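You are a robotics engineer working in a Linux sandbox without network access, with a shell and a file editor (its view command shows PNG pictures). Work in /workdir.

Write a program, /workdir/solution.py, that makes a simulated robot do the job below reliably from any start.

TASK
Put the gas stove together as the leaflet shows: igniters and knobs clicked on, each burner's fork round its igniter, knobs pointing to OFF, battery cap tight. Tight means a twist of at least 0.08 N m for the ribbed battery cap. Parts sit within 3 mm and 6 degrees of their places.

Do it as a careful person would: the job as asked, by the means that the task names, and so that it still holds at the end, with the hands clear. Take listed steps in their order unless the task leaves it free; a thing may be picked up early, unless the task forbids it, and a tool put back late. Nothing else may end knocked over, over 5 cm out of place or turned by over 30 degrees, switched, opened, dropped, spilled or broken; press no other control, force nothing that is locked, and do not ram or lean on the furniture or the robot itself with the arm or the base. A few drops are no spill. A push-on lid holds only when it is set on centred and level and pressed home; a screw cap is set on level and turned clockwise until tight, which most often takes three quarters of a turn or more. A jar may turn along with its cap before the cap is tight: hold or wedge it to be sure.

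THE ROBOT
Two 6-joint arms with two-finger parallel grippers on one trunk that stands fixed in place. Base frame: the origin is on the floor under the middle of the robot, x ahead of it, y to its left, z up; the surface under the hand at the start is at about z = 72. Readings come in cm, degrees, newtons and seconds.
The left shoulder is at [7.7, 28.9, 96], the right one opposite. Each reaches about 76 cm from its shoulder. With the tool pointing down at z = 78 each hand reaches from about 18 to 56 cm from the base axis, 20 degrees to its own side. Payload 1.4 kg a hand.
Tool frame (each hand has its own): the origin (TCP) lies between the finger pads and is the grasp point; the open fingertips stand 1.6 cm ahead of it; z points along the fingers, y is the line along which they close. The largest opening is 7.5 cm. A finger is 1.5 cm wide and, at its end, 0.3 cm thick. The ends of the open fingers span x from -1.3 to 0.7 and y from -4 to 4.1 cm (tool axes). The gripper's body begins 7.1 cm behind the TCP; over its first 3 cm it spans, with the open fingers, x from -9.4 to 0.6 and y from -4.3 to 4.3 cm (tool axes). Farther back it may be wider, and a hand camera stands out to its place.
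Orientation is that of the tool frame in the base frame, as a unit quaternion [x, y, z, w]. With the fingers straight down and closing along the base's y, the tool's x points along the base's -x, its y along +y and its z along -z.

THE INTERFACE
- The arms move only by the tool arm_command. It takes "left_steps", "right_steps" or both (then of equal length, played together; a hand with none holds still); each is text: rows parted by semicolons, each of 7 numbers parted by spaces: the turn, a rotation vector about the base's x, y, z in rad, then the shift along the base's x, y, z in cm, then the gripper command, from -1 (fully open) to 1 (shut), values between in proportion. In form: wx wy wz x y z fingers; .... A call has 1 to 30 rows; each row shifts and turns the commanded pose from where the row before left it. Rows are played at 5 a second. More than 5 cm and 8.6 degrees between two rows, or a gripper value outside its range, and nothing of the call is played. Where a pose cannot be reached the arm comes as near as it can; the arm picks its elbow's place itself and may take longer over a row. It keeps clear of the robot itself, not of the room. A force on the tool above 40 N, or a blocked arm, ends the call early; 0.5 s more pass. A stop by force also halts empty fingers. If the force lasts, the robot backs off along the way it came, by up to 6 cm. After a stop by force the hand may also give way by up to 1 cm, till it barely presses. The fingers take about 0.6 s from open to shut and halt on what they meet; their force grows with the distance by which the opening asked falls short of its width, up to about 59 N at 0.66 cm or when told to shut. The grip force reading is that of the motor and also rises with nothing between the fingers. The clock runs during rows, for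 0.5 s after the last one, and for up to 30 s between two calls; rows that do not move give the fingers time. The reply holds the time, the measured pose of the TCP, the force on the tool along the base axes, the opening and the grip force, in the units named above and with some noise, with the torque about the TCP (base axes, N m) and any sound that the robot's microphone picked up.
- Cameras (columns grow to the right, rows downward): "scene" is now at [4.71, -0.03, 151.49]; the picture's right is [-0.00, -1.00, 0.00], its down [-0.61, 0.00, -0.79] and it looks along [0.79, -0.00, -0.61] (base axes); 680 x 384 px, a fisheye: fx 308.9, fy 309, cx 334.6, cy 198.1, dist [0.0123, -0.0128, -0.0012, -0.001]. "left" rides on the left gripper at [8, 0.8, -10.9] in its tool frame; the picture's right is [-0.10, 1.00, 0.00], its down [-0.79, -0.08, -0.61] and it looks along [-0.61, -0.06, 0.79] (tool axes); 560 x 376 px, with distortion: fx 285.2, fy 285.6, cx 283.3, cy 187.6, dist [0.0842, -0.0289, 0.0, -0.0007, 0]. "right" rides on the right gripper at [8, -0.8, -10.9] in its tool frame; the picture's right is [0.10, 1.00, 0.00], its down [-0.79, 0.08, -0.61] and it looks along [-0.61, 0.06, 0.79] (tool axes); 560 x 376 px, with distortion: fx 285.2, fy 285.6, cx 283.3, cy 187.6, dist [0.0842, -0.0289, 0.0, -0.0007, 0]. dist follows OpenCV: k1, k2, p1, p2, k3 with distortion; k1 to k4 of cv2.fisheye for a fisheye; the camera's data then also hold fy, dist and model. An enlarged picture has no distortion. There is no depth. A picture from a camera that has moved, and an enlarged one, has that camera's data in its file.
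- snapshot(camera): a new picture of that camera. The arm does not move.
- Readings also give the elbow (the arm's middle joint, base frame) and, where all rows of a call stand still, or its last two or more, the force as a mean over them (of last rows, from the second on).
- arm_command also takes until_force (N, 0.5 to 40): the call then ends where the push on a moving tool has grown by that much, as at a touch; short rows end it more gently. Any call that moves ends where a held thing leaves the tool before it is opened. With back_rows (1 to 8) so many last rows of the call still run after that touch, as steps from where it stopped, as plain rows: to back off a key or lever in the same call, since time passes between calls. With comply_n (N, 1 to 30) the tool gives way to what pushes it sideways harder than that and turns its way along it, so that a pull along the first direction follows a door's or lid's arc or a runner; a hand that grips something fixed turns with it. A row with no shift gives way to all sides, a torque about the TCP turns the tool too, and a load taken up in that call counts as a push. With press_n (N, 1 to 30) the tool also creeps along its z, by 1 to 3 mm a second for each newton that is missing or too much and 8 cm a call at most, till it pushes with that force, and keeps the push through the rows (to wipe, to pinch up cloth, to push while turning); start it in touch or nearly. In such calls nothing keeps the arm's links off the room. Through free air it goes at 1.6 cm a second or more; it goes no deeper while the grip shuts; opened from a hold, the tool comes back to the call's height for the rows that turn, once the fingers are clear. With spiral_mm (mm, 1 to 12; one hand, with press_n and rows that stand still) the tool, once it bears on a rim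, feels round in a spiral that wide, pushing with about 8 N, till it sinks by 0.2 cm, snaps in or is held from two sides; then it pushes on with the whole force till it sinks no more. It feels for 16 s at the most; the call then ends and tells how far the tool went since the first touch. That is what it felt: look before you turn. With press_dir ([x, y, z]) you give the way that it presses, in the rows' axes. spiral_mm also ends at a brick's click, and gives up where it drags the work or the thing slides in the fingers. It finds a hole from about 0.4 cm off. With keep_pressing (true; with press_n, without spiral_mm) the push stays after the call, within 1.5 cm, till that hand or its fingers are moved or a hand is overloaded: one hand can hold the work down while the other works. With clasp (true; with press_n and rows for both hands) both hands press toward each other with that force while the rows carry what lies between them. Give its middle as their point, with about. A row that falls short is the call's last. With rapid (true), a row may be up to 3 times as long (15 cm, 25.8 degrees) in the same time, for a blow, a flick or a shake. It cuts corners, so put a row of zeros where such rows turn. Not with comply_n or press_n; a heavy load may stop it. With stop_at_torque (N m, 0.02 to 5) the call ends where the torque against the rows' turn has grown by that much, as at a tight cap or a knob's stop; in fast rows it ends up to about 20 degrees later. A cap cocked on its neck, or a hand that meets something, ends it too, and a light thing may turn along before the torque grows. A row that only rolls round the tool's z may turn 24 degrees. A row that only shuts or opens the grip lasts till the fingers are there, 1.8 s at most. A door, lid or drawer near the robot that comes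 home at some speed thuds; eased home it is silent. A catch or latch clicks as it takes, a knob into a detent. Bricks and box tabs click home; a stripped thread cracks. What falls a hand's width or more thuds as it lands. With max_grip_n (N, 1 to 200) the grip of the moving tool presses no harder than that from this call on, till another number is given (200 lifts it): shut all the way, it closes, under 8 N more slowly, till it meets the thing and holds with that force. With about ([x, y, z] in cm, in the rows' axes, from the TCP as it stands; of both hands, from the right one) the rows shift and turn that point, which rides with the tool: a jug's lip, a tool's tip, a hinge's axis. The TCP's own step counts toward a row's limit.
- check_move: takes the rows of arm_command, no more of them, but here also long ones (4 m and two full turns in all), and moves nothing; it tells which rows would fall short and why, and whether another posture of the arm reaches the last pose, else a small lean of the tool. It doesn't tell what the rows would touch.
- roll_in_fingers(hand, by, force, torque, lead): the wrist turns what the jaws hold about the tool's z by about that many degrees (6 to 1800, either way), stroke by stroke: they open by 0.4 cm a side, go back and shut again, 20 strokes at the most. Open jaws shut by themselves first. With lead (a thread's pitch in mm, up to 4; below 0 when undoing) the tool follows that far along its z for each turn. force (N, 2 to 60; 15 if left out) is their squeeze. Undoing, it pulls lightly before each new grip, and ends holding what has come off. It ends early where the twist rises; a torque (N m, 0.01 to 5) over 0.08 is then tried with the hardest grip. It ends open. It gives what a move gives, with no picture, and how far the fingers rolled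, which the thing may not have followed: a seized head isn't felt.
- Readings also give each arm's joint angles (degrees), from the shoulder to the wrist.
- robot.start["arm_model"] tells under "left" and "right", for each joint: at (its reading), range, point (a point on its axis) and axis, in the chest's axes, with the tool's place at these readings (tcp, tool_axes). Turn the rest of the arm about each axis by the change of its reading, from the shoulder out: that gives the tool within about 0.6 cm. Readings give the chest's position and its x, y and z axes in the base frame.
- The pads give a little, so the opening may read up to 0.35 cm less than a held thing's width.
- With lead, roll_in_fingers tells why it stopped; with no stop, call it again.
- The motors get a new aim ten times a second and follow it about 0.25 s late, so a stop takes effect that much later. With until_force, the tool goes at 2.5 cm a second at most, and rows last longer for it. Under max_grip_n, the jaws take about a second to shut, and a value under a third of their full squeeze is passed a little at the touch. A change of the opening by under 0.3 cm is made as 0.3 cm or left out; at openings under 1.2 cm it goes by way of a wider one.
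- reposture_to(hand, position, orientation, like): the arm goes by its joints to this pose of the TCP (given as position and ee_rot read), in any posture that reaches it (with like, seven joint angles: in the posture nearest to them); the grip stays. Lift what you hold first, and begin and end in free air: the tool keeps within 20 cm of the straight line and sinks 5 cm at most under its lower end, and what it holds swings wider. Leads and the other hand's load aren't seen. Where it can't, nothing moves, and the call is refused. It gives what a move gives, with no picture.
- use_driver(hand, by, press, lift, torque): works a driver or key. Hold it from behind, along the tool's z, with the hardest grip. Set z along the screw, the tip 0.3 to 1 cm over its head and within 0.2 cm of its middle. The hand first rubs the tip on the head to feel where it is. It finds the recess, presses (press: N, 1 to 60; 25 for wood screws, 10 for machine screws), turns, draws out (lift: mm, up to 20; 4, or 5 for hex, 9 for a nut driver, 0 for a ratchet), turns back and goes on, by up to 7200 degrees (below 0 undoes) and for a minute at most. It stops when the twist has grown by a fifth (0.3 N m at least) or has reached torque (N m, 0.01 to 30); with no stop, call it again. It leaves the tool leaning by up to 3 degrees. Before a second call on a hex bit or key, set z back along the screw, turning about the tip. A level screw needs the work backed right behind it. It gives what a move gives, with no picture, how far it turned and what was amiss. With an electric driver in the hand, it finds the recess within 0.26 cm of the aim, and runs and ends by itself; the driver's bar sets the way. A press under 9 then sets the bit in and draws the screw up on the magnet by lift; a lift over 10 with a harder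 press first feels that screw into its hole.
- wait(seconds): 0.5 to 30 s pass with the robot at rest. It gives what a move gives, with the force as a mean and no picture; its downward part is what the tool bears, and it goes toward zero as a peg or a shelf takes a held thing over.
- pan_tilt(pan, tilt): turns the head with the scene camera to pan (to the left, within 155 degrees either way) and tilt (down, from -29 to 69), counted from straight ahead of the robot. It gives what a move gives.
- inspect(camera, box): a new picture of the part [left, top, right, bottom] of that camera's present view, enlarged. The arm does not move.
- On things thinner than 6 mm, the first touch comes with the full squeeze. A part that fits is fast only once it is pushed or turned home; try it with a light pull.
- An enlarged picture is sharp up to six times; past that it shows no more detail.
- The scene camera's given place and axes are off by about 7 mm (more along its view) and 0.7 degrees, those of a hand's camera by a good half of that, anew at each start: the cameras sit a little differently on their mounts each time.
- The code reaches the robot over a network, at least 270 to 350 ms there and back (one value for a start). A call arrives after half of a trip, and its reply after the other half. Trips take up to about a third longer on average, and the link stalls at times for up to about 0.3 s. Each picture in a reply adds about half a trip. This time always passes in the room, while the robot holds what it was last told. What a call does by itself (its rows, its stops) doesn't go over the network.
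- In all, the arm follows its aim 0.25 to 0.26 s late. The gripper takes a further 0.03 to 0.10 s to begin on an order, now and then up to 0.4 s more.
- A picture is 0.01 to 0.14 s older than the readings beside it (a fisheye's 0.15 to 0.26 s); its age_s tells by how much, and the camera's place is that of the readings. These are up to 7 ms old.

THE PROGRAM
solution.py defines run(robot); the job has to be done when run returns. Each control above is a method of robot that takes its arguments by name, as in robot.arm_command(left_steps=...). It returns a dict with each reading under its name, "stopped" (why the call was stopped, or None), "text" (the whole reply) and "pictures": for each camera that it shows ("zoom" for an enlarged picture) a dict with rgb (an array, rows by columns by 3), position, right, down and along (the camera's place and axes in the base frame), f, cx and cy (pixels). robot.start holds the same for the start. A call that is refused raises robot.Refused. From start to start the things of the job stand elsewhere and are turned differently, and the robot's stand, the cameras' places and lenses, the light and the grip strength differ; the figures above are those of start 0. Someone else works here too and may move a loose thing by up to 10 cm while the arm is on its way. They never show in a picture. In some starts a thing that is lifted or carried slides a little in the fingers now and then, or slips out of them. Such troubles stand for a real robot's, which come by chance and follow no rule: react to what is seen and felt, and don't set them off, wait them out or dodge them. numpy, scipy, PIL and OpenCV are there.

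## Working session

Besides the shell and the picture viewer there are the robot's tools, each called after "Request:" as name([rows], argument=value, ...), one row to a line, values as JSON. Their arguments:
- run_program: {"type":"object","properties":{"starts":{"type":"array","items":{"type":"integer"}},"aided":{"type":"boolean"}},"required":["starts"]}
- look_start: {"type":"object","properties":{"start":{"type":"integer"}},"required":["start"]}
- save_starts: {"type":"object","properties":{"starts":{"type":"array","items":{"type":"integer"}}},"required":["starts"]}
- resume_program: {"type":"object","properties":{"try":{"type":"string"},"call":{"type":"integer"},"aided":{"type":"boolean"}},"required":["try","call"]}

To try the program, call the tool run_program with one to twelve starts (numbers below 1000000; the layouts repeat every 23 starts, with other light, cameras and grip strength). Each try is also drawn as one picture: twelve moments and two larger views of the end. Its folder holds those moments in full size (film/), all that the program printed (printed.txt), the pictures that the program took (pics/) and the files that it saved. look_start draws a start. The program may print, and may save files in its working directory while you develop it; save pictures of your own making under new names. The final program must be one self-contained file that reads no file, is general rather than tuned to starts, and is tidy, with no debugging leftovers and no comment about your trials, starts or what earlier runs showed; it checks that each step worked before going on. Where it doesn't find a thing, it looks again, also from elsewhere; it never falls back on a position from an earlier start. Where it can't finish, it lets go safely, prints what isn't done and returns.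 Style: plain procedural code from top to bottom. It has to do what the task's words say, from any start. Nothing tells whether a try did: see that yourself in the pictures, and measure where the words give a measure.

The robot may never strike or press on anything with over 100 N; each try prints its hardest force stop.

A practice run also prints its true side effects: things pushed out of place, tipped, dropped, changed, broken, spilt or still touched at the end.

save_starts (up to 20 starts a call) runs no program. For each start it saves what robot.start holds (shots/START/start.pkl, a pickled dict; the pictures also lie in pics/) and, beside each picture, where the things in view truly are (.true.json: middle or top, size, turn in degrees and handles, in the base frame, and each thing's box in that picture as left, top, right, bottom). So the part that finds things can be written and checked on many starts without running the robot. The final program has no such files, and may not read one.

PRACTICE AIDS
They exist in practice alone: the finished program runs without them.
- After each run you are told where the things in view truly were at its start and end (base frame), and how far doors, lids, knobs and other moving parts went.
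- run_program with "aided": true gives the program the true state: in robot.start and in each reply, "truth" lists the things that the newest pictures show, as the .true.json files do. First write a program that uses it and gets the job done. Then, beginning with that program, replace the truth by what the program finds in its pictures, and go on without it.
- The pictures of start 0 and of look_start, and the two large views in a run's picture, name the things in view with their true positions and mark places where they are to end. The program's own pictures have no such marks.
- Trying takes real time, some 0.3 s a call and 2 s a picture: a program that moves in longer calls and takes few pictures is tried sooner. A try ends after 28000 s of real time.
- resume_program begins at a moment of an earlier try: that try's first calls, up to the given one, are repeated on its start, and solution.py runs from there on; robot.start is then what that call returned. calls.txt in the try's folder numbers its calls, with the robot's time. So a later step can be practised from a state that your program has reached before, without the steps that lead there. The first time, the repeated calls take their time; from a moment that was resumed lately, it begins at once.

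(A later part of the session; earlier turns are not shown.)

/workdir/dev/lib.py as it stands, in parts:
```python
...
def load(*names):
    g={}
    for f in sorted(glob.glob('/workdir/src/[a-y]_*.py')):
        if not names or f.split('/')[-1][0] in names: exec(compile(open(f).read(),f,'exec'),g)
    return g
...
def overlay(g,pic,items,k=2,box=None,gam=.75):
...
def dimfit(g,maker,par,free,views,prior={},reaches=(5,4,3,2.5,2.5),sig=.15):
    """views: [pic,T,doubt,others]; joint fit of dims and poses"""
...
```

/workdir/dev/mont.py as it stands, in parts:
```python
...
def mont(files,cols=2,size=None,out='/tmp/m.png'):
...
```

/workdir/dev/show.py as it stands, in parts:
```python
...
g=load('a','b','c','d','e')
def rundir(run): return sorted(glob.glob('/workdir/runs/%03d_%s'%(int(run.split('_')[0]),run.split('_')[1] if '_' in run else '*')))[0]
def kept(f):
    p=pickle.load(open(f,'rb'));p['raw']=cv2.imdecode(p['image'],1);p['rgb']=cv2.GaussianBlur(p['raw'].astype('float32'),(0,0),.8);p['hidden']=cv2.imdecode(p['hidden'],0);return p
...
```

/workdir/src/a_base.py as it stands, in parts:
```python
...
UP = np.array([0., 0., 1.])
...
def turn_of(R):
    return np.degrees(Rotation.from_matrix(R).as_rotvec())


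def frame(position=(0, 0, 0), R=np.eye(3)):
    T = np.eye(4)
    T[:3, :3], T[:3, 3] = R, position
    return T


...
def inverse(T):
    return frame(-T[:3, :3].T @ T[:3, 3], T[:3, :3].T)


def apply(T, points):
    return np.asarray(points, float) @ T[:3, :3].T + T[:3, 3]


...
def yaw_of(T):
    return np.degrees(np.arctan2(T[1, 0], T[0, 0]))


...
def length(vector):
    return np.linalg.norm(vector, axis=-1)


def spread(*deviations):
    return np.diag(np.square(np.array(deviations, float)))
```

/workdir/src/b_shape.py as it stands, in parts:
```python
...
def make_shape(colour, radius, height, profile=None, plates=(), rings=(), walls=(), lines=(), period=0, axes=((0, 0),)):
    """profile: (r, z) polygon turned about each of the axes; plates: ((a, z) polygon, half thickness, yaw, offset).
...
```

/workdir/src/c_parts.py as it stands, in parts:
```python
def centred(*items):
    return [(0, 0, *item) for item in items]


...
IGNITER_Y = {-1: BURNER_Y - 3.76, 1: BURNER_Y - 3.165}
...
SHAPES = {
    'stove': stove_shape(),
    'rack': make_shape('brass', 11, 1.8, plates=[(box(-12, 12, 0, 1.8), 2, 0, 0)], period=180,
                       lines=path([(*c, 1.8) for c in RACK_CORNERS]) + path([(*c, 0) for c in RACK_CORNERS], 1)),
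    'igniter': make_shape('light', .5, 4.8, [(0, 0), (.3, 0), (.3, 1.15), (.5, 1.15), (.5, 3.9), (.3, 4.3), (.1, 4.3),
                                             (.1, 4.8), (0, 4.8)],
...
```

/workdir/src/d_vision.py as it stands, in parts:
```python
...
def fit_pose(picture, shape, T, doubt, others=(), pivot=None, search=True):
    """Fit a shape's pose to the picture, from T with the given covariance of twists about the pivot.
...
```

View /tmp/m.png

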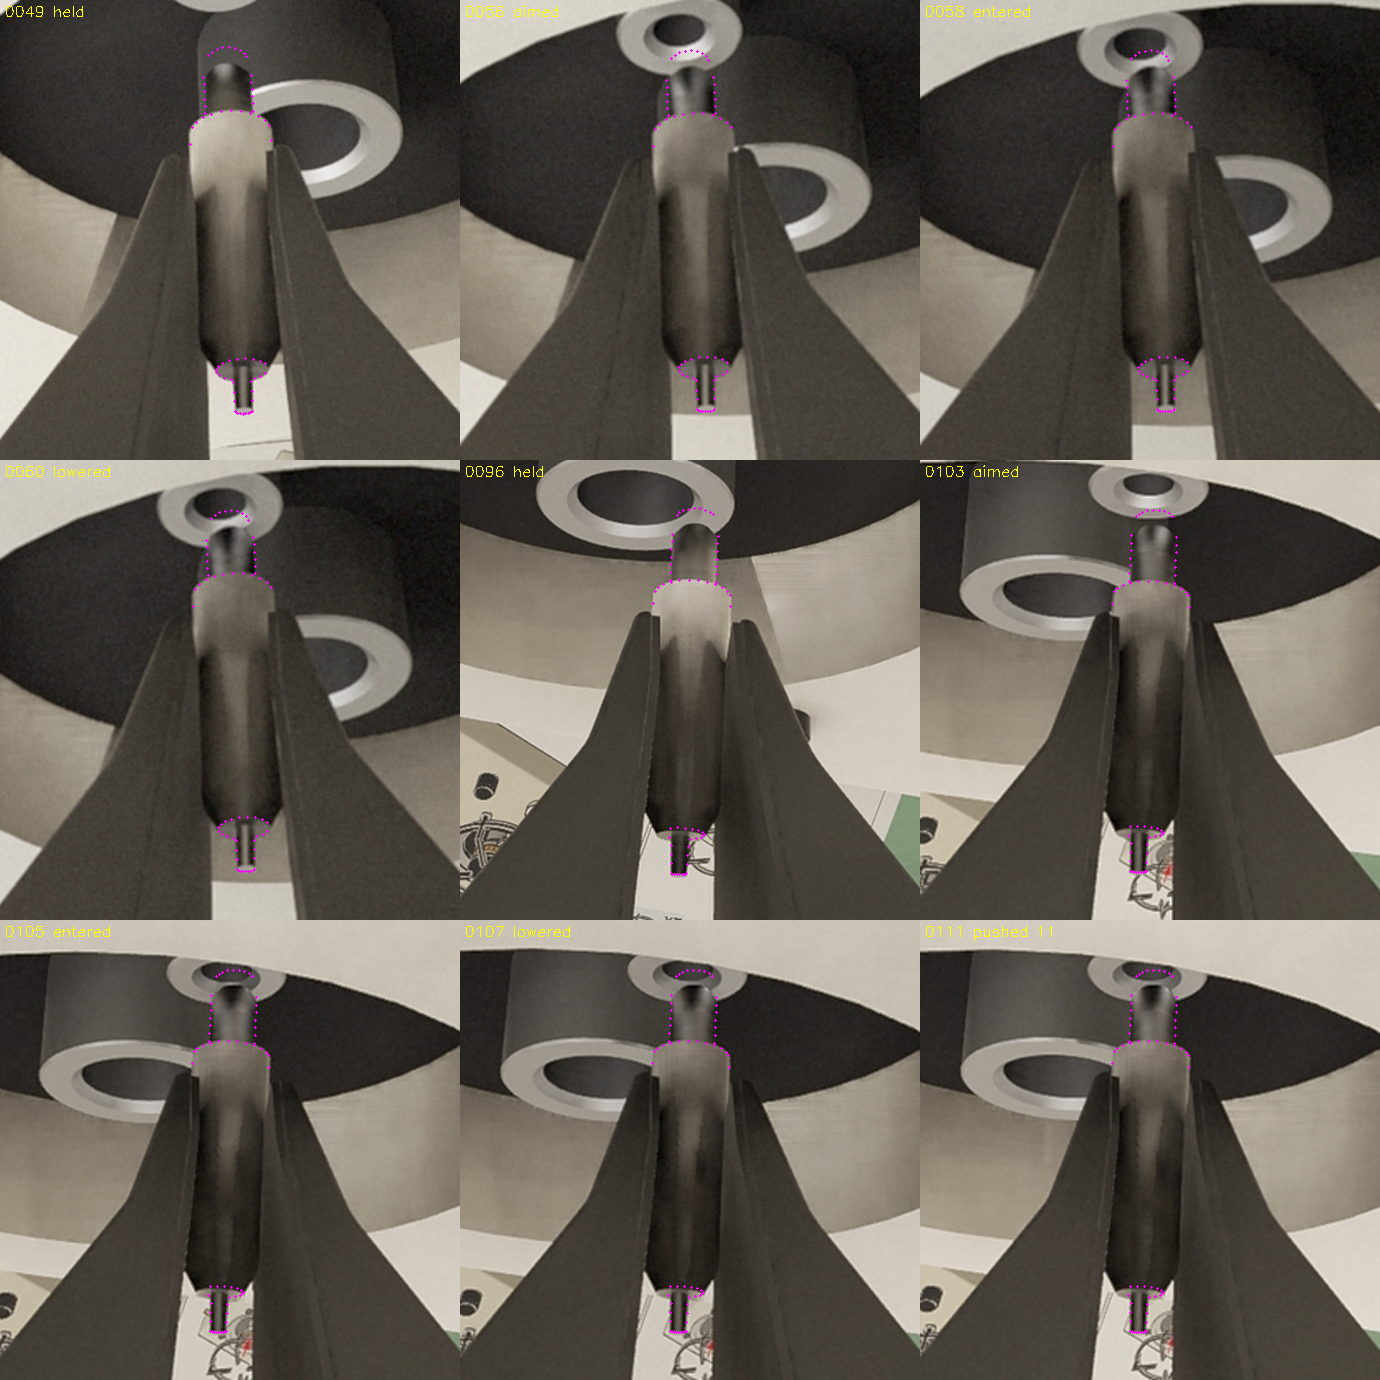

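```bash
cd /workdir/dev; cat makers.py | head -60; cat t10.py; ls ../runs/014_start0 ../runs/015_start0 | head -80; cat > t12.py <<'E'
from show import *
ims=[]
for run,n in ((16,49),(16,58),(16,96),(16,105)):
    p=kept(glob.glob(rundir(str(run))+'/k%04d_*.pkl'%n)[0]);k,T=p['items'][-1]
    u=g['project'](p,g['apply'](T,[0,0,.3])).astype(int);s=int(p['focus'][0]/14*.9)
    im=cv2.copyMakeBorder(p['raw'][...,::-1].copy(),200,200,200,200,0)[u[1]+200-s:u[1]+200+s,u[0]+200-s:u[0]+200+s]
    ims.append(cv2.resize((255*(im/255.)**.6).astype('uint8'),(340,340),interpolation=cv2.INTER_CUBIC));print(p['focus'],p['size'])
mont(ims,4)
E
python t12.py; grep -h -A12 '"igniter' ../shots/0/pics/*scene*.true.json | head -40
```

```text
from lib import *
g=load('a','b','d');globals().update({k:v for k,v in g.items() if not k.startswith('__')})
def R_(*a): return [(0,0,*x) for x in a]
def stove(H=6.,W=20.38,D=13.,bu=10.,bv=3.72,rw=5.97,fo=5.55,fr=.785,fh=.445,mz=4.96,mr=1.61,mi=.95,iz=4.57,iL=3.77,iS=3.17,ir=.805,ii=.34,ku=10.,kv=-8.085,kr=1.44,kh=.75,sr=.3,br=1.035,bh=.74,fz=3.):
    rings,walls=[(0,kv,br,H,1),(0,kv,br,H+bh,-1)],[(0,kv,br,H+.1,H+bh-.1)]
    for u,ig in ((-bu,iL),(bu,iS)):
        rings+=[(u,bv,rw,H,0),(u,bv,rw,fz,-1),(u,bv,mr,mz,0),(u,bv,mi,mz-.15,0),(u,bv-ig,ir,iz,0),(u,bv-ig,ii,iz-.1,0),(u*ku/bu,kv,kr,H+kh,-1)]
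        walls+=[(u*ku/bu,kv,sr,H+.9,H+1.7)]
        for a in (-fo,fo):
            for b in (-fo,fo): rings+=[(u+a,bv+b,fr,H,1),(u+a,bv+b,fr,H+fh,-1)];walls+=[(u+a,bv+b,fr,H+.05,H+fh-.05)]
    z=H-.1;lines=[((W,-12,z),(W,12,z),-1),((19,D,z),(-19,D,z),-1),((-W,12,z),(-W,-12,z),-1)]
    return make_shape('cream',24,6.,[(0,0),(9.2,0),(9.2,6),(rw,6),(rw,3),(mr,3),(mr,mz),(1.1,mz),(1.1,3),(0,3)],[([(-W,0),(W,0),(W,6),(-W,6)],5,0,-8)],rings,walls,lines,360,((-bu,bv),(bu,bv)))
def flame(r,ri,h=1.3):
    return make_shape('brass',2.8,h,[(ri,0),(r,0),(r,h),(ri,h)],rings=R_((r,h,0),(ri,h,0),(r,0,1),(ri,0,-1)),walls=R_((r,0,h)))
def cap(r,z0,z1):
    return make_shape('black',2.8,1.5,[(0,0),(r-.9,0),(r-.9,z0),(r,z0),(r,z1),(0,1.5)],rings=R_((r,z1,0),(r,z0,0)),walls=R_((r,z0,z1)))
def bezel(r,ri,h=.8):
    return make_shape('grey',2.3,h,[(ri,0),(r,0),(r,h),(ri,h)],rings=R_((r,h,0),(ri,h,0)))
def drip(r,rc,ri,h,zi):
    return make_shape('grey',6.8,1.8,[(ri,0),(ri+.5,0),(r-.5,h-.15),(r,h-.15),(r,h),(rc,h),(ri,zi)],rings=R_((r,h,0),(rc,h,0),(ri,zi,0)))
def head(r,z1,rc,zc,rci,rb,fl,fi,fo,zt=2.8,z0=1.3):
    L=[]
    for s in (1,-1):
        P=[(s*fi,-r+.1,z1),(s*fi,-fl,z1),(s*fo,-fl,z1),(s*fo,-r+.3,z1)];L+=[(a,b,0) for a,b in zip(P,P[1:])]
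    return make_shape('grey',3,2.8,[(rb,0),(1.5,0),(1.5,z0),(r,z0),(r,z1),(rc,z1),(rc,zc),(rc-.15,zt),(rci,zt),(rci,z1),(rb,z1)],[([(r-.3,z0),(fl,z0),(fl,z1),(r-.3,z1)],(fo-fi)/2,-90,s*(fo+fi)/2) for s in (1,-1)],R_((r,z1,0),(rc,z1,1),(rci,zt,0),(rb,z1,0)),lines=L,period=360)
def knob(r,hb,fl,ft,sw,sl,z1,z2,h=2.6):
    L=[]
    P=[(-fl,hb),(-fl,h),(fl,h),(fl,hb)]
    for s in (1,-1):
        L+=[((s*ft,a[0],a[1]),(s*ft,b[0],b[1]),0) for a,b in zip(P,P[1:])]+[((-ft,s*fl,h),(ft,s*fl,h),0)]
    return make_shape('black',1.8,2.6,[(0,0),(r,0),(r,hb),(0,hb)],[([(-fl,.5),(-fl,h),(fl,h),(fl,.5)],ft,90,0)],R_((r,0,0),(r,hb,0)),R_((r,0,hb)),L,period=180)
def bcap(r,rt,z1,h=2.6):
    return make_shape('black',1.4,2.6,[(0,0),(r,0),(r,z1),(rt,h),(0,h)],rings=R_((r,0,0),(r,z1,0),(rt,h,0)),walls=R_((r,0,z1)))
def tube(r,ri,h=4.):
    return make_shape('brass',.9,h,[(ri,0),(r,0),(r,h),(ri,h)],rings=R_((r,h,-1),(ri,h,0),(r,0,1)),walls=R_((r,0,h)))
def battery(r,zc,h):
    return make_shape('brass',.7,5,[(0,0),(r,0),(r,h),(0,h)],rings=R_((r,h,0),(r,zc,1),(r,0,1)),walls=R_((r,0,h)))
def survey_pics(s):
    run=f'011_start{s}';d,L=rlog(run);T=[t for t in L[3][3]['truth'] if 'gas stove' in t['name']][0];yaw=T['yaw']
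    S=upright(np.array([*T['centre'][:2],72])+turn(UP*yaw)@[-1.15,0,0],yaw);ps=[read_picture(rawpic(run,n)) for n in (5,6,7)]
    return ps,S,L
def plate_lines(P,half,yaw,closed=False):
    R=turn(UP*yaw);L=[((a[0],s*half,a[1]),(b[0],s*half,b[1])) for a,b in zip(P,P[1:]) for s in (1,-1)]+[((a,-half,z),(a,half,z)) for a,z in P[1:-1]]
    return [(R@a,R@b,0) for a,b in L]
def knob(r,hb,fl,ft,sw,sl,z1,z2,s0,h=2.6):
    P=[(-fl,hb),(-fl,h),(fl,h),(fl,hb)];L=plate_lines(P,ft,90)
    for s in (sw,-sw): L+=[((s,-sl,h+.01),(s,-s0,h+.01),None),((s,-fl-.03,z1),(s,-fl-.03,z2),None)]
    L+=[((-sw,-s0,h+.01),(sw,-s0,h+.01),None)]
    return make_shape('black',1.8,2.6,[(0,0),(r,0),(r,hb),(0,hb)],[([(-fl,.5),(-fl,h),(fl,h),(fl,.5)],ft,90,0)],R_((r,0,0),(r,hb,0)),R_((r,0,hb)),L,period=360)
def support(ro,ri,z0,z1,pi,pt,za,zb,po,pn,fr,fo=7.849,h=4.9):
    P=[(po,z1),(po,h),(pi,h),(pi,za),(pn,zb),(pn,z1)];L=[];pl=[];W=[];Rg=R_((ro,z0,0),(ro,z1,0),(ri,z0,0),(ri,z1,0))
    for y in (45,135,225,315):
        L+=plate_lines(P,pt,y);pl+=[(P,pt,y,0),([(fo-.3,0),(fo+.3,0),(fo+.3,z1),(fo-.3,z1)],.3,y,0)];x,v=fo*np.cos(np.radians(y)),fo*np.sin(np.radians(y));W.append((x,v,fr,.3,z0))
    return make_shape('black',6.5,4.9,[(ri,z0),(ro,z0),(ro,z1),(ri,z1)],pl,Rg,W,L,period=90)
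def igniter(r,z1,rt,z2,z0=.8,rp=.28,h=4.8):
    return make_shape('white',.5,h,[(0,0),(rp,0),(rp,z0),(r,z0),(r,z1),(rt,z2),(.1,z2),(.1,h),(0,h)],rings=R_((r,z0,1),(rt,z2,-1)),walls=R_((r,z0,z1),(.09,z2+.1,h)))
def rack(a,b,h):
    P=[(-a,-b),(a,-b),(a,b),(-a,b),(-a,-b)]
    return make_shape('brass',11,1.8,plates=[([(-a,0),(a,0),(a,h),(-a,h)],b,0,0)],lines=[((*p,z),(*q,z),s) for p,q in zip(P,P[1:]) for z,s in ((0,1),(h,-1))],period=180)
from show import *
import makers
globals().update({k:v for k,v in g.items() if not k.startswith('__')})
K=lambda r,n:kept(sorted(glob.glob(rundir(r)+'/k%04d_*.pkl'%n))[0])
V=[]
for r,n in [('13',n) for n in (15,17,19,25,28,30,32,38)]+[('14',53),('14',87)]:
    p=K(r,n);V.append([p,p['items'][0][1],spread(.5,.5,1,.3,.3,.3),()])
for n,m in ((86,87),(95,87),(97,87),(52,53),(76,53)):
    p=K('14',n);T,s,_=fit_pose(p,SHAPES['stove'],K('14',m)['items'][0][1],spread(.3,.3,.3,.3,.3,.3));V.append([p,T,spread(.5,.5,1,.3,.3,.3),()])
par=dict(mz=4.96,mr=1.61,mi=.95,iz=4.57,iL=3.77,iS=3.17,ir=.805,ii=.34,rw=5.97,fz=3.,fr=.785,fh=.445,kh=.75,kr=1.44,kv=-8.085,bv=3.72)
dimfit(g,makers.stove,par,list(par),V,sig=.4)
mont([overlay(g,v[0],[(makers.stove(**par),v[1])],k=690/v[0]['size'][0]) for v in V[-5:-1]],2)
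../runs/014_start0:
calls.pkl
calls.txt
film
film.png
k0041_1.pkl
k0043_2.pkl
k0052_3.pkl
k0053_4.pkl
k0062_5.pkl
k0064_6.pkl
k0066_7.pkl
k0072_8.pkl
k0076_9.pkl
k0079_10.pkl
k0081_11.pkl
k0086_12.pkl
k0087_13.pkl
k0095_14.pkl
k0097_15.pkl
k0099_16.pkl
notes.txt
pics
printed.txt
solution.py
state0039.pkl
state0076.pkl

../runs/015_start0:
calls.pkl
calls.txt
film
film.png
notes.txt
printed.txt
solution.py
[920.8 920.8] [560 375]
[738.7 738.7] [560 375]
[905. 905.] [560 375]
[719. 719.] [560 375]
```

View /tmp/m.png

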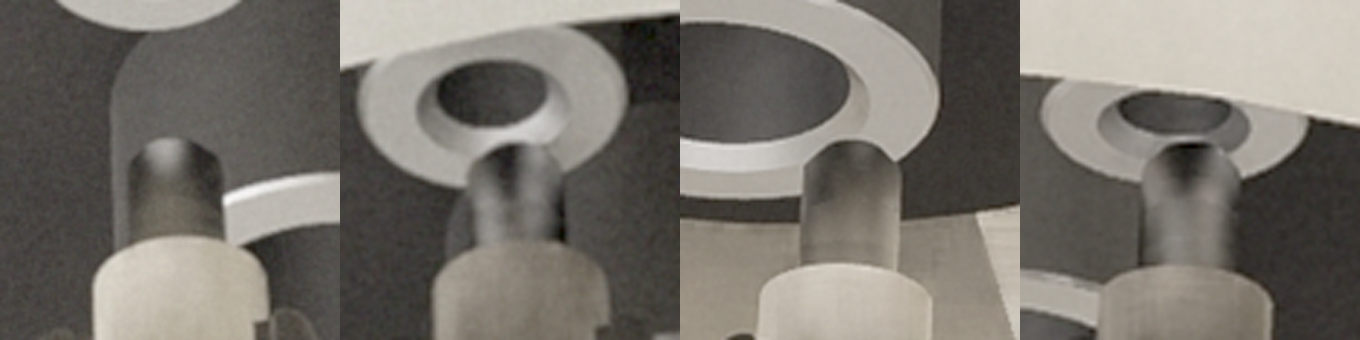

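```bash
cd /workdir/dev; cat ../runs/014_start0/notes.txt | grep -v '^[34]' | cut -c1-170; python show.py 14 4 345 52:c 62:c 64:c 66:c 72:c 76:c 86:c 95:c 97:c 99:c 43:c 81:c; grep -i -m3 igniter ../runs/014_start0/printed.txt; cat ../shots/0/pics/*scene*.true.json | head -c 1500
```

```text
0|39 ==  0 igniter -1 t 155
1|39 plan igniter 20.39 left 20.00
1|41 thing igniter 0.95 [0.13,-0.04,1.19,-0.37,0.74,0.15]
1|43 thing igniter 0.77 [0.1,0.1,-0.,0.09,0.04,0.07]
2|47 settled 4 off 0.05 dz 0.09 turn [0.14,0.09,0.54]
1|49 gripped 0.92 [-0.36,0.18,-0.46,-0.06,0.11,-0.07]
1|52 held 0.74 [0.55,-2.73,-0.2,0.06,0.03,0.14]
1|53 stove 0.94 [-0.09,-0.08,-0.06,0.12,-0.12,0.12] [0.25,0.48,0.29,0.07,0.06,0.07]
1|54 HEARD heard: snap
2|61 settled 7 off 0.04 dz 0.49 turn [0.27,0.08,-0.19]
1|61    aimed off [-0.21,-0.01,0.31] turn [-0.25,-0.15,0.19] F [5.,-2.,3.] w 0.92
1|63    entered off [-0.43,-0.03,0.01] turn [-0.19,0.33,0.22] F [-2.,1.,4.] w 0.92
1|65    lowered off [-0.88,-0.07,-0.14] turn [-0.19,1.6,0.02] F [-0.,0.,8.] w 0.92
1|67    pushed 6 off [-0.59,-0.07,0.21] turn [-0.24,0.9,0.1] F [-4.,2.,7.] w 0.92
1|68    pushed 12 off [-0.98,-0.05,-0.19] turn [-0.23,1.82,0.13] F [-0.,0.,12.] w 0.92
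1|69    pushed 18 off [0.11,-0.06,1.43] turn [-0.26,-0.95,0.17] F [-1.,1.,21.] w 0.92
1|70    pushed 24 off [-3.14,0.,-2.49] turn [-0.25,6.89,0.12] F [-2.,0.,20.] w 0.92
1|71    eased off [-1.52,-0.01,-0.78] turn [-0.29,3.09,0.27] F [1.,-1.,7.] w 0.92
1|76 seated 0.47 [-0.89,0.67,0.08,0.06,0.09,-0.22]
0|76 ==  1 igniter 1 t 287
1|76 plan igniter 30.38 right 30.00
1|79 thing igniter 0.81 [-0.06,0.,-3.22,-0.42,0.32,0.13]
1|81 thing igniter 0.85 [0.13,0.13,0.22,-0.16,0.07,0.08]
2|81 settled 0 off 0.11 dz 0.07 turn [0.25,0.11,0.1]
1|83 gripped 0.92 [-0.33,0.07,-0.18,-0.02,0.07,-0.05]
1|86 held 0.48 [-0.59,-2.72,0.33,0.,-0.03,0.18]
1|87 stove 0.97 [0.06,-0.16,0.,0.29,0.25,0.26] [0.24,0.5,0.33,0.07,0.07,0.07]
2|94 settled 6 off 0.04 dz 0.15 turn [-0.34,-0.06,-0.23]
1|94    aimed off [-0.01,-0.01,0.65] turn [0.33,-0.09,0.23] F [8.,4.,-1.] w 0.88
1|96    entered off [-0.1,0.01,0.18] turn [0.36,0.01,0.23] F [-0.,0.,3.] w 0.88
1|98    lowered off [-0.1,0.07,0.11] turn [0.21,0.05,0.32] F [-5.,-3.,3.] w 0.88
1|100    pushed 6 off [-0.13,0.11,0.01] turn [0.35,0.13,0.35] F [-1.,-0.,5.] w 0.88
1|101    pushed 12 off [-0.25,0.11,-0.32] turn [0.41,0.37,0.34] F [2.,1.,11.] w 0.88
1|102    pushed 18 off [-0.44,0.12,-0.65] turn [0.4,0.85,0.31] F [4.,1.,17.] w 0.88
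1|103 STOP stopped in row 3 (right hand): the arm was blocked; the commanded pose is now the measured one
39 ==  0 igniter -1 t 155
39 plan igniter 20.39 left 20.00
41 thing igniter 0.95 [0.13,-0.04,1.19,-0.37,0.74,0.15]
{"time_s": 0.0, "things": [{"name": "cream gas stove", "centre": [61.2, 4.7, 75.9], "size": [43.3, 26.0, 7.9], "yaw": -85.0, "tilt": 0, "foot_top_z": [72.0, 79.9], "box": [241, 239, 392, 323]}, {"name": "brass mixer tube", "centre": [36.6, 14.8, 74.6], "size": [1.8, 1.8, 4.0], "yaw": -75.0, "tilt": 0, "foot_top_z": [72.6, 76.6], "box": [271, 350, 280, 361]}, {"name": "drip ring", "centre": [41.0, 45.6, 72.9], "size": [13.6, 13.6, 1.8], "yaw": -88.0, "tilt": 0, "foot_top_z": [72.0, 73.8], "box": [152, 309, 203, 359]}, {"name": "large burner head", "centre": [58.4, 33.6, 73.4], "size": [5.8, 7.2, 2.8], "yaw": -64.0, "tilt": 0, "foot_top_z": [72.0, 74.8], "box": [216, 281, 234, 300]}, {"name": "large flame ring", "centre": [49.2, 33.0, 72.6], "size": [5.7, 5.7, 1.3], "yaw": -89.0, "tilt": 0, "foot_top_z": [72.0, 73.3], "box": [211, 306, 232, 326]}, {"name": "large burner cap", "centre": [37.1, 31.5, 72.7], "size": [5.9, 5.9, 1.5], "yaw": -92.0, "tilt": 0, "foot_top_z": [72.0, 73.5], "box": [206, 340, 231, 363]}, {"name": "black pan support", "centre": [62.6, 52.5, 74.4], "size": [16.6, 16.6, 4.9], "yaw": -97.0, "tilt": 0, "foot_top_z": [72.0, 76.9]}, {"name": "chrome knob bezel", "centre": [34.8, 23.2, 72.4], "size": [4.6, 4.6, 0.8], "yaw": -78.0, "tilt": 0, "foot_top_z": [72.0, 72.8], "box": [236, 355, 254, 372]}, {"name": "brass mixer tube", "centre": [41.9, -4.5, 74.6], "size": [1.8, 1.8, 4.0], "yaw": -75.0, "tilt": 0, "foot_top_z": [72.6, 76.6], "box": [346, 334, 354, 344]},
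```

View /tmp/m.png

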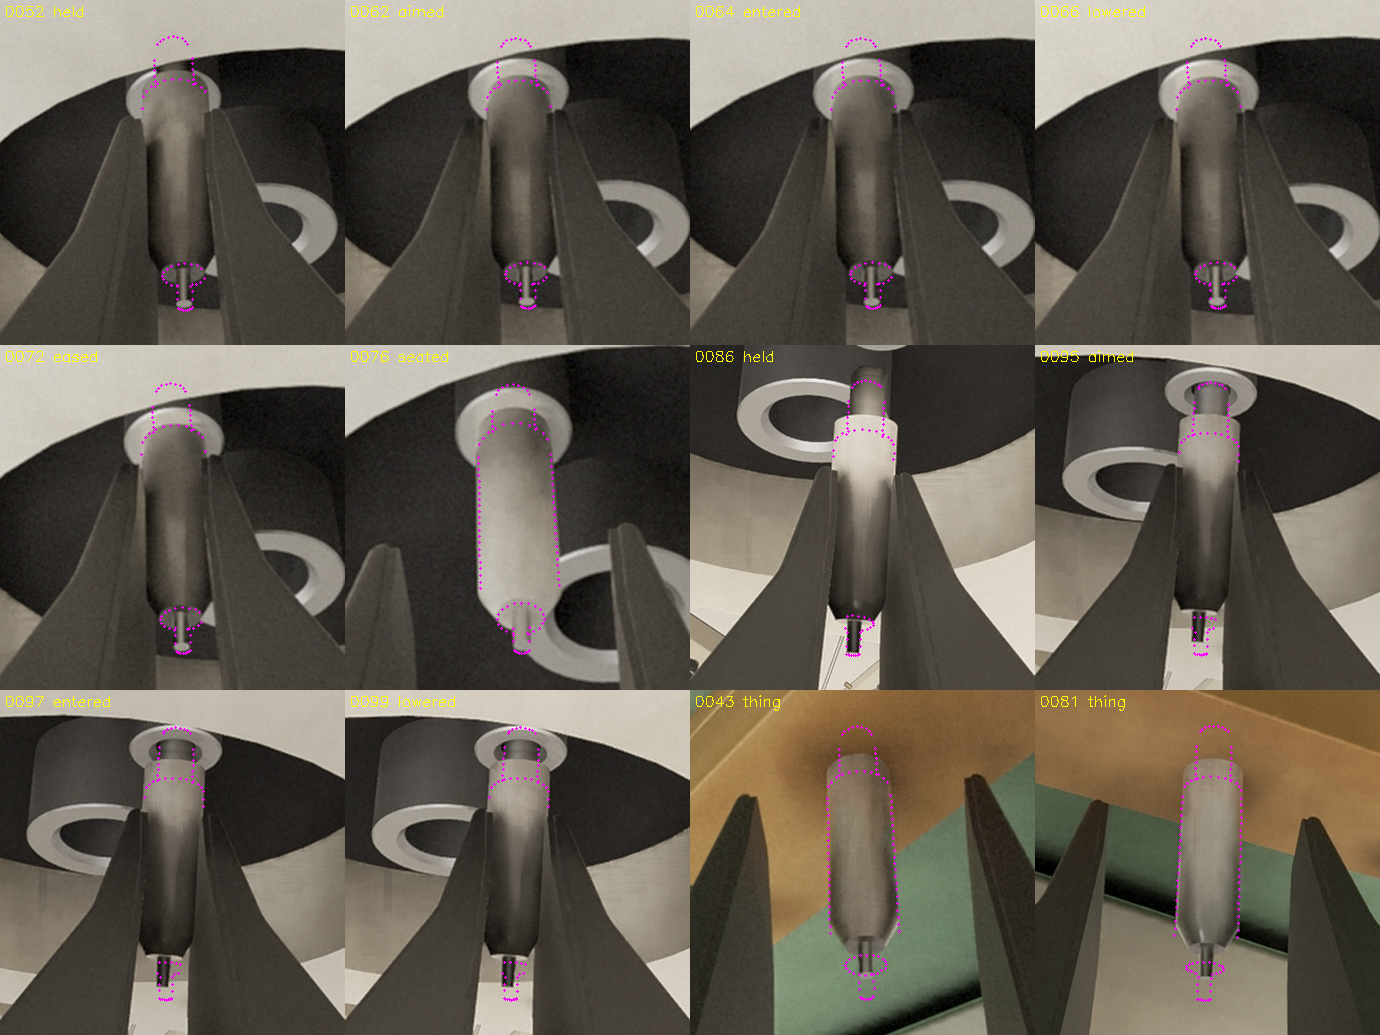

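```bash
cd /workdir/dev; cat > t12.py <<'E'
from show import *
import makers
globals().update({k:v for k,v in g.items() if not k.startswith('__')})
K=lambda r,n:kept(sorted(glob.glob(rundir(r)+'/k%04d_*.pkl'%n))[0])
def ign(r,z0,z1,rt,z2,rp,re,rr,h=4.8):
    return make_shape('light',.5,4.8,[(0,0),(re,0),(rp,.1),(rp,z0),(r,z0),(r,z1),(rt,z2),(rr,z2),(rr,h),(0,h)],
      rings=centred((re,0,1),(r,z0,1),(rt,z2,0),(rr,h,-1)),walls=centred((rp,.15,z0),(r,z0,z1),(rr,z2+.05,h)))
par=dict(r=.5,z0=1.,z1=3.9,rt=.28,z2=4.3,rp=.28,re=.18,rr=.09)
V=[]
for r,n in (('16',49),('16',96),('14',86),('16',41),('16',43),('16',88),('16',90),('14',41),('14',43),('14',79),('14',81),('14',76)):
    p=K(r,n);T=p['items'][-1][1];eye=p['pose'][:3,3];ray=apply(T,UP*2.4)-eye;ray/=length(ray)
    held=p['tag']=='held';oth=[]
    if not held and p['tag']=='thing':
        T=frame(T[:3,3]+ray*(73-T[2,3])/ray[2]*(1 if r=='14' else 0));oth=[(SHAPES['rack'],frame((*T[:2,3],72)))]
        T[2,3]=73
    elif held: T=frame(T[:3,3]+ray*.4)
    else: oth=[(SHAPES['rack'],frame((*T[:2,3],74.8)))];T=frame((*T[:2,3],75.8))
    D=spread(.5,.5,.1,.25,.25,.1 if not held else .25)
    T,s,_=fit_pose(p,ign(**par),T,D,oth);V.append([p,T,D,oth]);print(r,n,p['tag'],round(s,2),T[:3,3].round(2),turn_of(T[:3,:3]).round(1))
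for it in range(2): x=dimfit(g,ign,par,list(par),V,sig=.1,reaches=(4,3,2.5))
for v in V: print(v[0]['tag'],(v[1][:3,3]).round(2),(v[1][:3,3]-v[0]['items'][-1][1][:3,3]).round(2),turn_of(v[1][:3,:3]).round(1))
mont([overlay(g,dict(v[0],rgb=v[0]['raw'].astype('float32')),[(ign(**par),v[1],v[3])],box=345) for v in V],4)
E
python t12.py
```

```text
16 49 held 0.88 [60.56 16.17 78.29] [-0.1 -0.3 -0. ]
16 96 held 0.62 [63.17 -3.67 78.75] [ 0.2  0.  -0. ]
14 86 held 0.64 [62.69 -3.95 78.35] [0.3 0.1 0. ]
16 41 thing 0.89 [38.32 10.44 73.03] [-0.3 -0.7 -0. ]
16 43 thing 0.92 [38.41 10.56 72.88] [-0.3 -0.3  0. ]
16 88 thing 0.95 [40.8   0.66 73.02] [ 0.5 -0.4 -0. ]
16 90 thing 0.8 [40.56  0.47 72.87] [-0.2 -0.1 -0. ]
14 41 thing 0.89 [38.37 10.52 73.03] [-0.4 -0.7  0. ]
14 43 thing 0.88 [38.45 10.55 72.89] [-0.2 -0.5  0. ]
14 79 thing 0.94 [40.92  0.64 73.01] [ 0.5 -0.5  0. ]
14 81 thing 0.71 [40.83  0.74 72.84] [ 0.2 -0.5 -0. ]
14 76 seated 0.83 [60.26 16.07 75.81] [ 0.  -0.5 -0. ]
  rms [0.24, 0.39, 0.45, 0.17, 0.45, 0.14, 0.7, 0.12, 0.37, 0.11, 0.49, 0.24] r=0.512(2) z0=1.050(14) z1=3.900(100) rt=0.294(3) z2=4.314(6) rp=0.296(5) re=0.094(22) rr=0.101(3)
  rms [0.26, 0.29, 0.44, 0.16, 0.44, 0.12, 0.71, 0.12, 0.38, 0.12, 0.51, 0.22] r=0.512(2) z0=1.047(14) z1=3.900(100) rt=0.294(3) z2=4.316(6) rp=0.295(5) re=0.068(26) rr=0.102(3)
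held [60.46 16.19 78.32] [ 0.25 -0.06 -0.07] [-0.1 -0.1  0. ]
held [63.06 -3.72 78.77] [ 0.27  0.15 -0.05] [ 0.3  0.3 -0. ]
held [62.47 -4.07 78.46] [-0.32 -0.16  0.02] [0.4 0.1 0. ]
thing [38.36 10.41 72.99] [ 0.16 -0.1  -0.09] [-0.5 -0.8  0. ]
thing [38.54 10.46 72.75] [ 0.26 -0.19 -0.13] [-0.2 -0.2 -0. ]
thing [40.83  0.7  72.96] [ 0.19  0.2  -0.12] [ 0.5 -0.4 -0. ]
thing [40.9   0.8  72.72] [ 0.24  0.23 -0.06] [-0.2 -0.2 -0. ]
thing [38.36 10.52 73.03] [ 0.12 -0.08 -0.13] [-0.4 -0.8 -0. ]
thing [38.52 10.5  72.8 ] [ 0.19 -0.13 -0.43] [-0.1 -0.4 -0. ]
thing [40.92  0.64 73.  ] [ 0.14  0.14 -0.15] [ 0.5 -0.6 -0. ]
thing [40.88  0.79 72.78] [ 0.26  0.22 -0.44] [ 0.3 -0.5 -0. ]
seated [60.15 16.1  75.91] [-0.39  0.11  0.25] [-0.1 -0.5  0. ]
```

View /tmp/m.png

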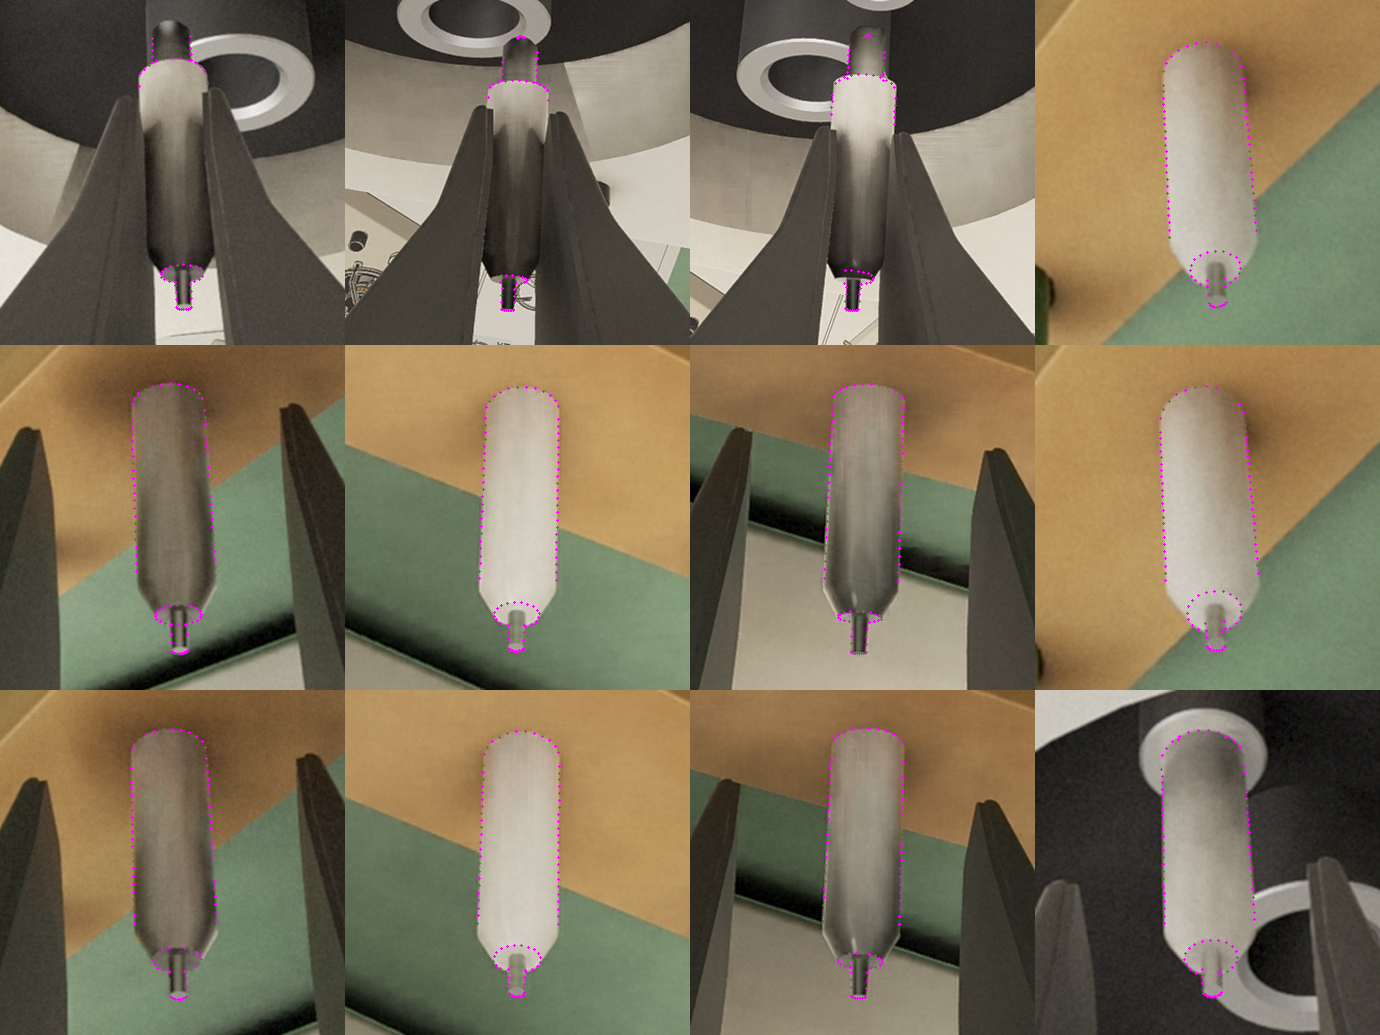

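```bash
cd /workdir; python - <<'E'
import glob,json,pickle
n=0
for f in glob.glob('shots/*/pics/*.true.json')+glob.glob('runs/*/pics/*.true.json')+glob.glob('start0/pics/*.true.json'):
    for t in json.load(open(f))['things']:
        if 'ignit' in t['name'] or 'knob' in t['name'] and 'bezel' not in t['name'] or 'battery' in t['name'] or 'rack' in t['name']:
            n+=1
            if n<16: print(f,t)
for f in glob.glob('runs/*/log.pkl'):
    seen=set()
    for l in pickle.load(open(f,'rb')):
        for t in l[3].get('truth') or []:
            if 'ignit' in t['name'] and str(t['centre']) not in seen and len(seen)<2: seen.add(str(t['centre']));print(f,t)
E
```

```text
shots/3/pics/000_scene.true.json {'name': 'green igniter battery', 'centre': [38.0, 4.1, 75.1], 'size': [1.4, 1.4, 5.0], 'yaw': -98.0, 'tilt': 0, 'foot_top_z': [72.6, 77.6], 'box': [336, 202, 341, 213]}
shots/3/pics/000_scene.true.json {'name': 'white igniter', 'centre': [38.7, 9.1, 75.4], 'size': [1.0, 1.0, 4.8], 'yaw': -98.0, 'tilt': 0, 'foot_top_z': [73.0, 77.8]}
shots/3/pics/000_right.true.json {'name': 'green igniter battery', 'centre': [38.0, 4.1, 75.1], 'size': [1.4, 1.4, 5.0], 'yaw': -98.0, 'tilt': 0, 'foot_top_z': [72.6, 77.6]}
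shots/3/pics/000_right.true.json {'name': 'white igniter', 'centre': [38.7, 9.1, 75.4], 'size': [1.0, 1.0, 4.8], 'yaw': -98.0, 'tilt': 0, 'foot_top_z': [73.0, 77.8]}
shots/3/pics/000_left.true.json {'name': 'green igniter battery', 'centre': [38.0, 4.1, 75.1], 'size': [1.4, 1.4, 5.0], 'yaw': -98.0, 'tilt': 0, 'foot_top_z': [72.6, 77.6], 'box': [180, 131, 199, 156]}
shots/3/pics/000_left.true.json {'name': 'white igniter', 'centre': [38.7, 9.1, 75.4], 'size': [1.0, 1.0, 4.8], 'yaw': -98.0, 'tilt': 0, 'foot_top_z': [73.0, 77.8], 'box': [227, 134, 237, 154]}
shots/8/pics/000_scene.true.json {'name': 'green igniter battery', 'centre': [36.9, 7.4, 75.1], 'size': [1.4, 1.4, 5.0], 'yaw': -100.0, 'tilt': 0, 'foot_top_z': [72.6, 77.6], 'box': [272, 353, 280, 364]}
shots/8/pics/000_right.true.json {'name': 'green igniter battery', 'centre': [36.9, 7.4, 75.1], 'size': [1.4, 1.4, 5.0], 'yaw': -100.0, 'tilt': 0, 'foot_top_z': [72.6, 77.6], 'box': [438, 131, 465, 156]}
shots/8/pics/000_left.true.json {'name': 'green igniter battery', 'centre': [36.9, 7.4, 75.1], 'size': [1.4, 1.4, 5.0], 'yaw': -100.0, 'tilt': 0, 'foot_top_z': [72.6, 77.6], 'box': [210, 126, 227, 151]}
shots/5/pics/000_scene.true.json {'name': 'green igniter battery', 'centre': [44.2, -0.6, 75.1], 'size': [1.4, 1.4, 5.0], 'yaw': -92.0, 'tilt': 0, 'foot_top_z': [72.6, 77.6], 'box': [317, 341, 322, 352]}
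shots/5/pics/000_right.true.json {'name': 'green igniter battery', 'centre': [44.2, -0.6, 75.1], 'size': [1.4, 1.4, 5.0], 'yaw': -92.0, 'tilt': 0, 'foot_top_z': [72.6, 77.6], 'box': [394, 134, 415, 159]}
shots/5/pics/000_left.true.json {'name': 'green igniter battery', 'centre': [44.2, -0.6, 75.1], 'size': [1.4, 1.4, 5.0], 'yaw': -92.0, 'tilt': 0, 'foot_top_z': [72.6, 77.6]}
shots/17/pics/000_scene.true.json {'name': 'green igniter battery', 'centre': [38.5, 3.0, 75.1], 'size': [1.4, 1.4, 5.0], 'yaw': -90.0, 'tilt': 0, 'foot_top_z': [72.6, 77.6], 'box': [332, 193, 337, 204]}
shots/17/pics/000_right.true.json {'name': 'green igniter battery', 'centre': [38.5, 3.0, 75.1], 'size': [1.4, 1.4, 5.0], 'yaw': -90.0, 'tilt': 0, 'foot_top_z': [72.6, 77.6], 'box': [379, 128, 401, 154]}
shots/17/pics/000_left.true.json {'name': 'green igniter battery', 'centre': [38.5, 3.0, 75.1], 'size': [1.4, 1.4, 5.0], 'yaw': -90.0, 'tilt': 0, 'foot_top_z': [72.6, 77.6], 'box': [212, 124, 228, 149]}
runs/011_start3/log.pkl {'name': 'green igniter battery', 'centre': [38.0, 4.1, 75.1], 'size': [1.4, 1.4, 5.0], 'yaw': -98.0, 'tilt': 0, 'foot_top_z': [72.6, 77.6]}
runs/011_start3/log.pkl {'name': 'white igniter', 'centre': [38.7, 9.1, 75.4], 'size': [1.0, 1.0, 4.8], 'yaw': -98.0, 'tilt': 0, 'foot_top_z': [73.0, 77.8]}
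runs/011_start8/log.pkl {'name': 'green igniter battery', 'centre': [36.9, 7.4, 75.1], 'size': [1.4, 1.4, 5.0], 'yaw': -100.0, 'tilt': 0, 'foot_top_z': [72.6, 77.6]}
runs/008_start0/log.pkl {'name': 'green igniter battery', 'centre': [39.3, 5.1, 75.1], 'size': [1.4, 1.4, 5.0], 'yaw': -75.0, 'tilt': 0, 'foot_top_z': [72.6, 77.6]}
runs/008_start0/log.pkl {'name': 'white igniter', 'centre': [38.0, 10.0, 75.4], 'size': [1.0, 1.0, 4.8], 'yaw': -75.0, 'tilt': 0, 'foot_top_z': [73.0, 77.8]}
runs/011_start6/log.pkl {'name': 'green igniter battery', 'centre': [38.2, 5.8, 75.1], 'size': [1.4, 1.4, 5.0], 'yaw': -70.0, 'tilt': 0, 'foot_top_z': [72.6, 77.6]}
runs/011_start7/log.pkl {'name': 'green igniter battery', 'centre': [36.8, 5.4, 75.1], 'size': [1.4, 1.4, 5.0], 'yaw': -97.0, 'tilt': 0, 'foot_top_z': [72.6, 77.6]}
runs/011_start1/log.pkl {'name': 'green igniter battery', 'centre': [41.0, 3.5, 75.1], 'size': [1.4, 1.4, 5.0], 'yaw': -74.0, 'tilt': 0, 'foot_top_z': [72.6, 77.6]}
runs/011_start5/log.pkl {'name': 'green igniter battery', 'centre': [44.2, -0.6, 75.1], 'size': [1.4, 1.4, 5.0], 'yaw': -92.0, 'tilt': 0, 'foot_top_z': [72.6, 77.6]}
runs/011_start4/log.pkl {'name': 'green igniter battery', 'centre': [40.6, 4.1, 75.1], 'size': [1.4, 1.4, 5.0], 'yaw': -92.0, 'tilt': 0, 'foot_top_z': [72.6, 77.6]}
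runs/011_start10/log.pkl {'name': 'green igniter battery', 'centre': [21.0, 41.5, 75.1], 'size': [1.4, 1.4, 5.0], 'yaw': -88.0, 'tilt': 0, 'foot_top_z': [72.6, 77.6]}
runs/011_start0/log.pkl {'name': 'green igniter battery', 'centre': [39.3, 5.1, 75.1], 'size': [1.4, 1.4, 5.0], 'yaw': -75.0, 'tilt': 0, 'foot_top_z': [72.6, 77.6]}
runs/007_start0/log.pkl {'name': 'green igniter battery', 'centre': [39.3, 5.1, 75.1], 'size': [1.4, 1.4, 5.0], 'yaw': -75.0, 'tilt': 0, 'foot_top_z': [72.6, 77.6]}
runs/011_start2/log.pkl {'name': 'green igniter battery', 'centre': [34.9, 20.2, 75.1], 'size': [1.4, 1.4, 5.0], 'yaw': -96.0, 'tilt': 0, 'foot_top_z': [72.6, 77.6]}
```

```bash
cd /workdir/dev; cat > t13.py <<'E'
from show import *
globals().update({k:v for k,v in g.items() if not k.startswith('__')})
K=lambda r,n:kept(sorted(glob.glob(rundir(r)+'/k%04d_*.pkl'%n))[0])
exec(open('t12.py').read().split('K=lambda')[1].split('\n',1)[1].split('par=')[0])
job=pickle.load(open(rundir('13')+'/state0039.pkl','rb'));S=job['stove'];print(S[:3,3],yaw_of(S))
par=dict(r=.512,z0=1.05,z1=3.9,rt=.294,z2=4.316,rp=.295,re=.08,rr=.1);sh=ign(**par);ims=[]
for r,n,side in (('14',62,-1),('14',64,-1),('14',72,-1),('14',76,-1),('14',95,1),('14',97,1),('14',99,1),('16',58,-1),('16',60,-1),('16',105,1),('16',111,1)):
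    p=K(r,n);T=p['items'][-1][1]
    St,s,left=fit_pose(p,SHAPES['stove'],S,spread(.3,.3,.4,.3,.3,.3),[(sh,T)],S[:3,:3]@(side*10,0,4.5)+S[:3,3])
    oth=[(SHAPES['rack'],St@frame((side*10,IGNITER_Y[side],2.78)))] if r=='14' else []
    out=[]
    for lean in (.05,2):
        T0=frame(T[:3,3],St[:3,:3]);T2,s2,l2=fit_pose(p,sh,T0,spread(lean,lean,.1,3,3,3),oth,search=False) if 0 else fit_pose(p,sh,T0,spread(lean,lean,.1,.4,.4,.4),oth)
        for _ in range(6): T2,s2,l2=fit_pose(p,sh,T2,spread(lean/2.5,lean/2.5,.1,.4,.4,.4),oth,search=False)
        L=inverse(St@frame((side*10,IGNITER_Y[side],0)))@T2;out+=[round(s2,2),L[:3,3].round(2),turn_of(L[:3,:3]).round(1)]
    print(r,n,p['tag'],round(s,2),np.sqrt(np.diag(left)).round(2),*out)
    ims.append(overlay(g,dict(p,rgb=p['raw'].astype('float32')),[(SHAPES['stove'],St),(sh,T2,oth)],k=.82))
mont(ims[1::2]+ims[-1:],3)
E
python t13.py
```

```text
[61.42368303  6.16564543 72.        ] -85.02660943739154
14 62 aimed 0.95 [0.08 0.08 0.1  0.02 0.01 0.02] 0.89 [-0.1  -0.23  3.82] [ 0.  0. -0.] 0.87 [-0.11 -0.22  3.81] [-0.1  0.1 -0. ]
14 64 entered 0.94 [0.08 0.08 0.1  0.02 0.01 0.02] 0.87 [-0.1  -0.23  3.83] [-0. -0.  0.] 0.89 [-0.11 -0.24  3.84] [ 0.1 -0.1 -0. ]
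14 72 eased 0.97 [0.08 0.08 0.1  0.02 0.01 0.02] 0.84 [-0.08 -0.17  3.76] [ 0.  0. -0.] 0.87 [-0.12 -0.23  3.86] [ 1.1 -0.3  0. ]
14 76 seated 0.87 [0.1  0.1  0.13 0.03 0.01 0.03] 0.84 [-0.08 -0.2   3.83] [ 0. -0. -0.] 0.86 [-0.1  -0.25  3.92] [ 0.7 -0.3  0. ]
14 95 aimed 0.87 [0.04 0.05 0.06 0.02 0.01 0.02] 0.66 [ 0.09 -0.17  4.33] [-0.  0.  0.] 0.8 [ 0.05 -0.15  4.25] [-3.5 -0.5 -0. ]
14 97 entered 0.85 [0.04 0.05 0.06 0.02 0.01 0.01] 0.58 [ 0.1  -0.18  4.09] [-0.  0. -0.] 0.76 [ 0.06 -0.17  4.02] [-3.3 -0.3 -0. ]
14 99 lowered 0.84 [0.04 0.05 0.06 0.02 0.01 0.01] 0.62 [ 0.1  -0.18  4.08] [-0.  0. -0.] 0.76 [ 0.06 -0.16  4.01] [-3.3 -0.4 -0. ]
16 58 entered 0.89 [0.06 0.06 0.07 0.02 0.01 0.02] 0.89 [-0.02  0.35  4.67] [ 0.  0. -0.] 0.86 [-0.03  0.31  4.72] [ 0.9 -0.2  0. ]
16 60 lowered 0.89 [0.05 0.06 0.06 0.02 0.01 0.02] 0.8 [-0.01  0.37  4.64] [ 0.  0. -0.] 0.84 [-0.03  0.28  4.74] [ 1.7 -0.6  0. ]
16 105 entered 0.86 [0.04 0.04 0.06 0.02 0.01 0.01] 0.79 [-0.16  0.25  4.59] [-0.  0. -0.] 0.87 [-0.21  0.19  4.59] [-0.3  0.9  0. ]
16 111 pushed 11 0.86 [0.04 0.04 0.06 0.02 0.01 0.01] 0.84 [-0.21  0.24  4.59] [ 0. -0.  0.] 0.85 [-0.2   0.23  4.6 ] [0.4 0.1 0. ]
```

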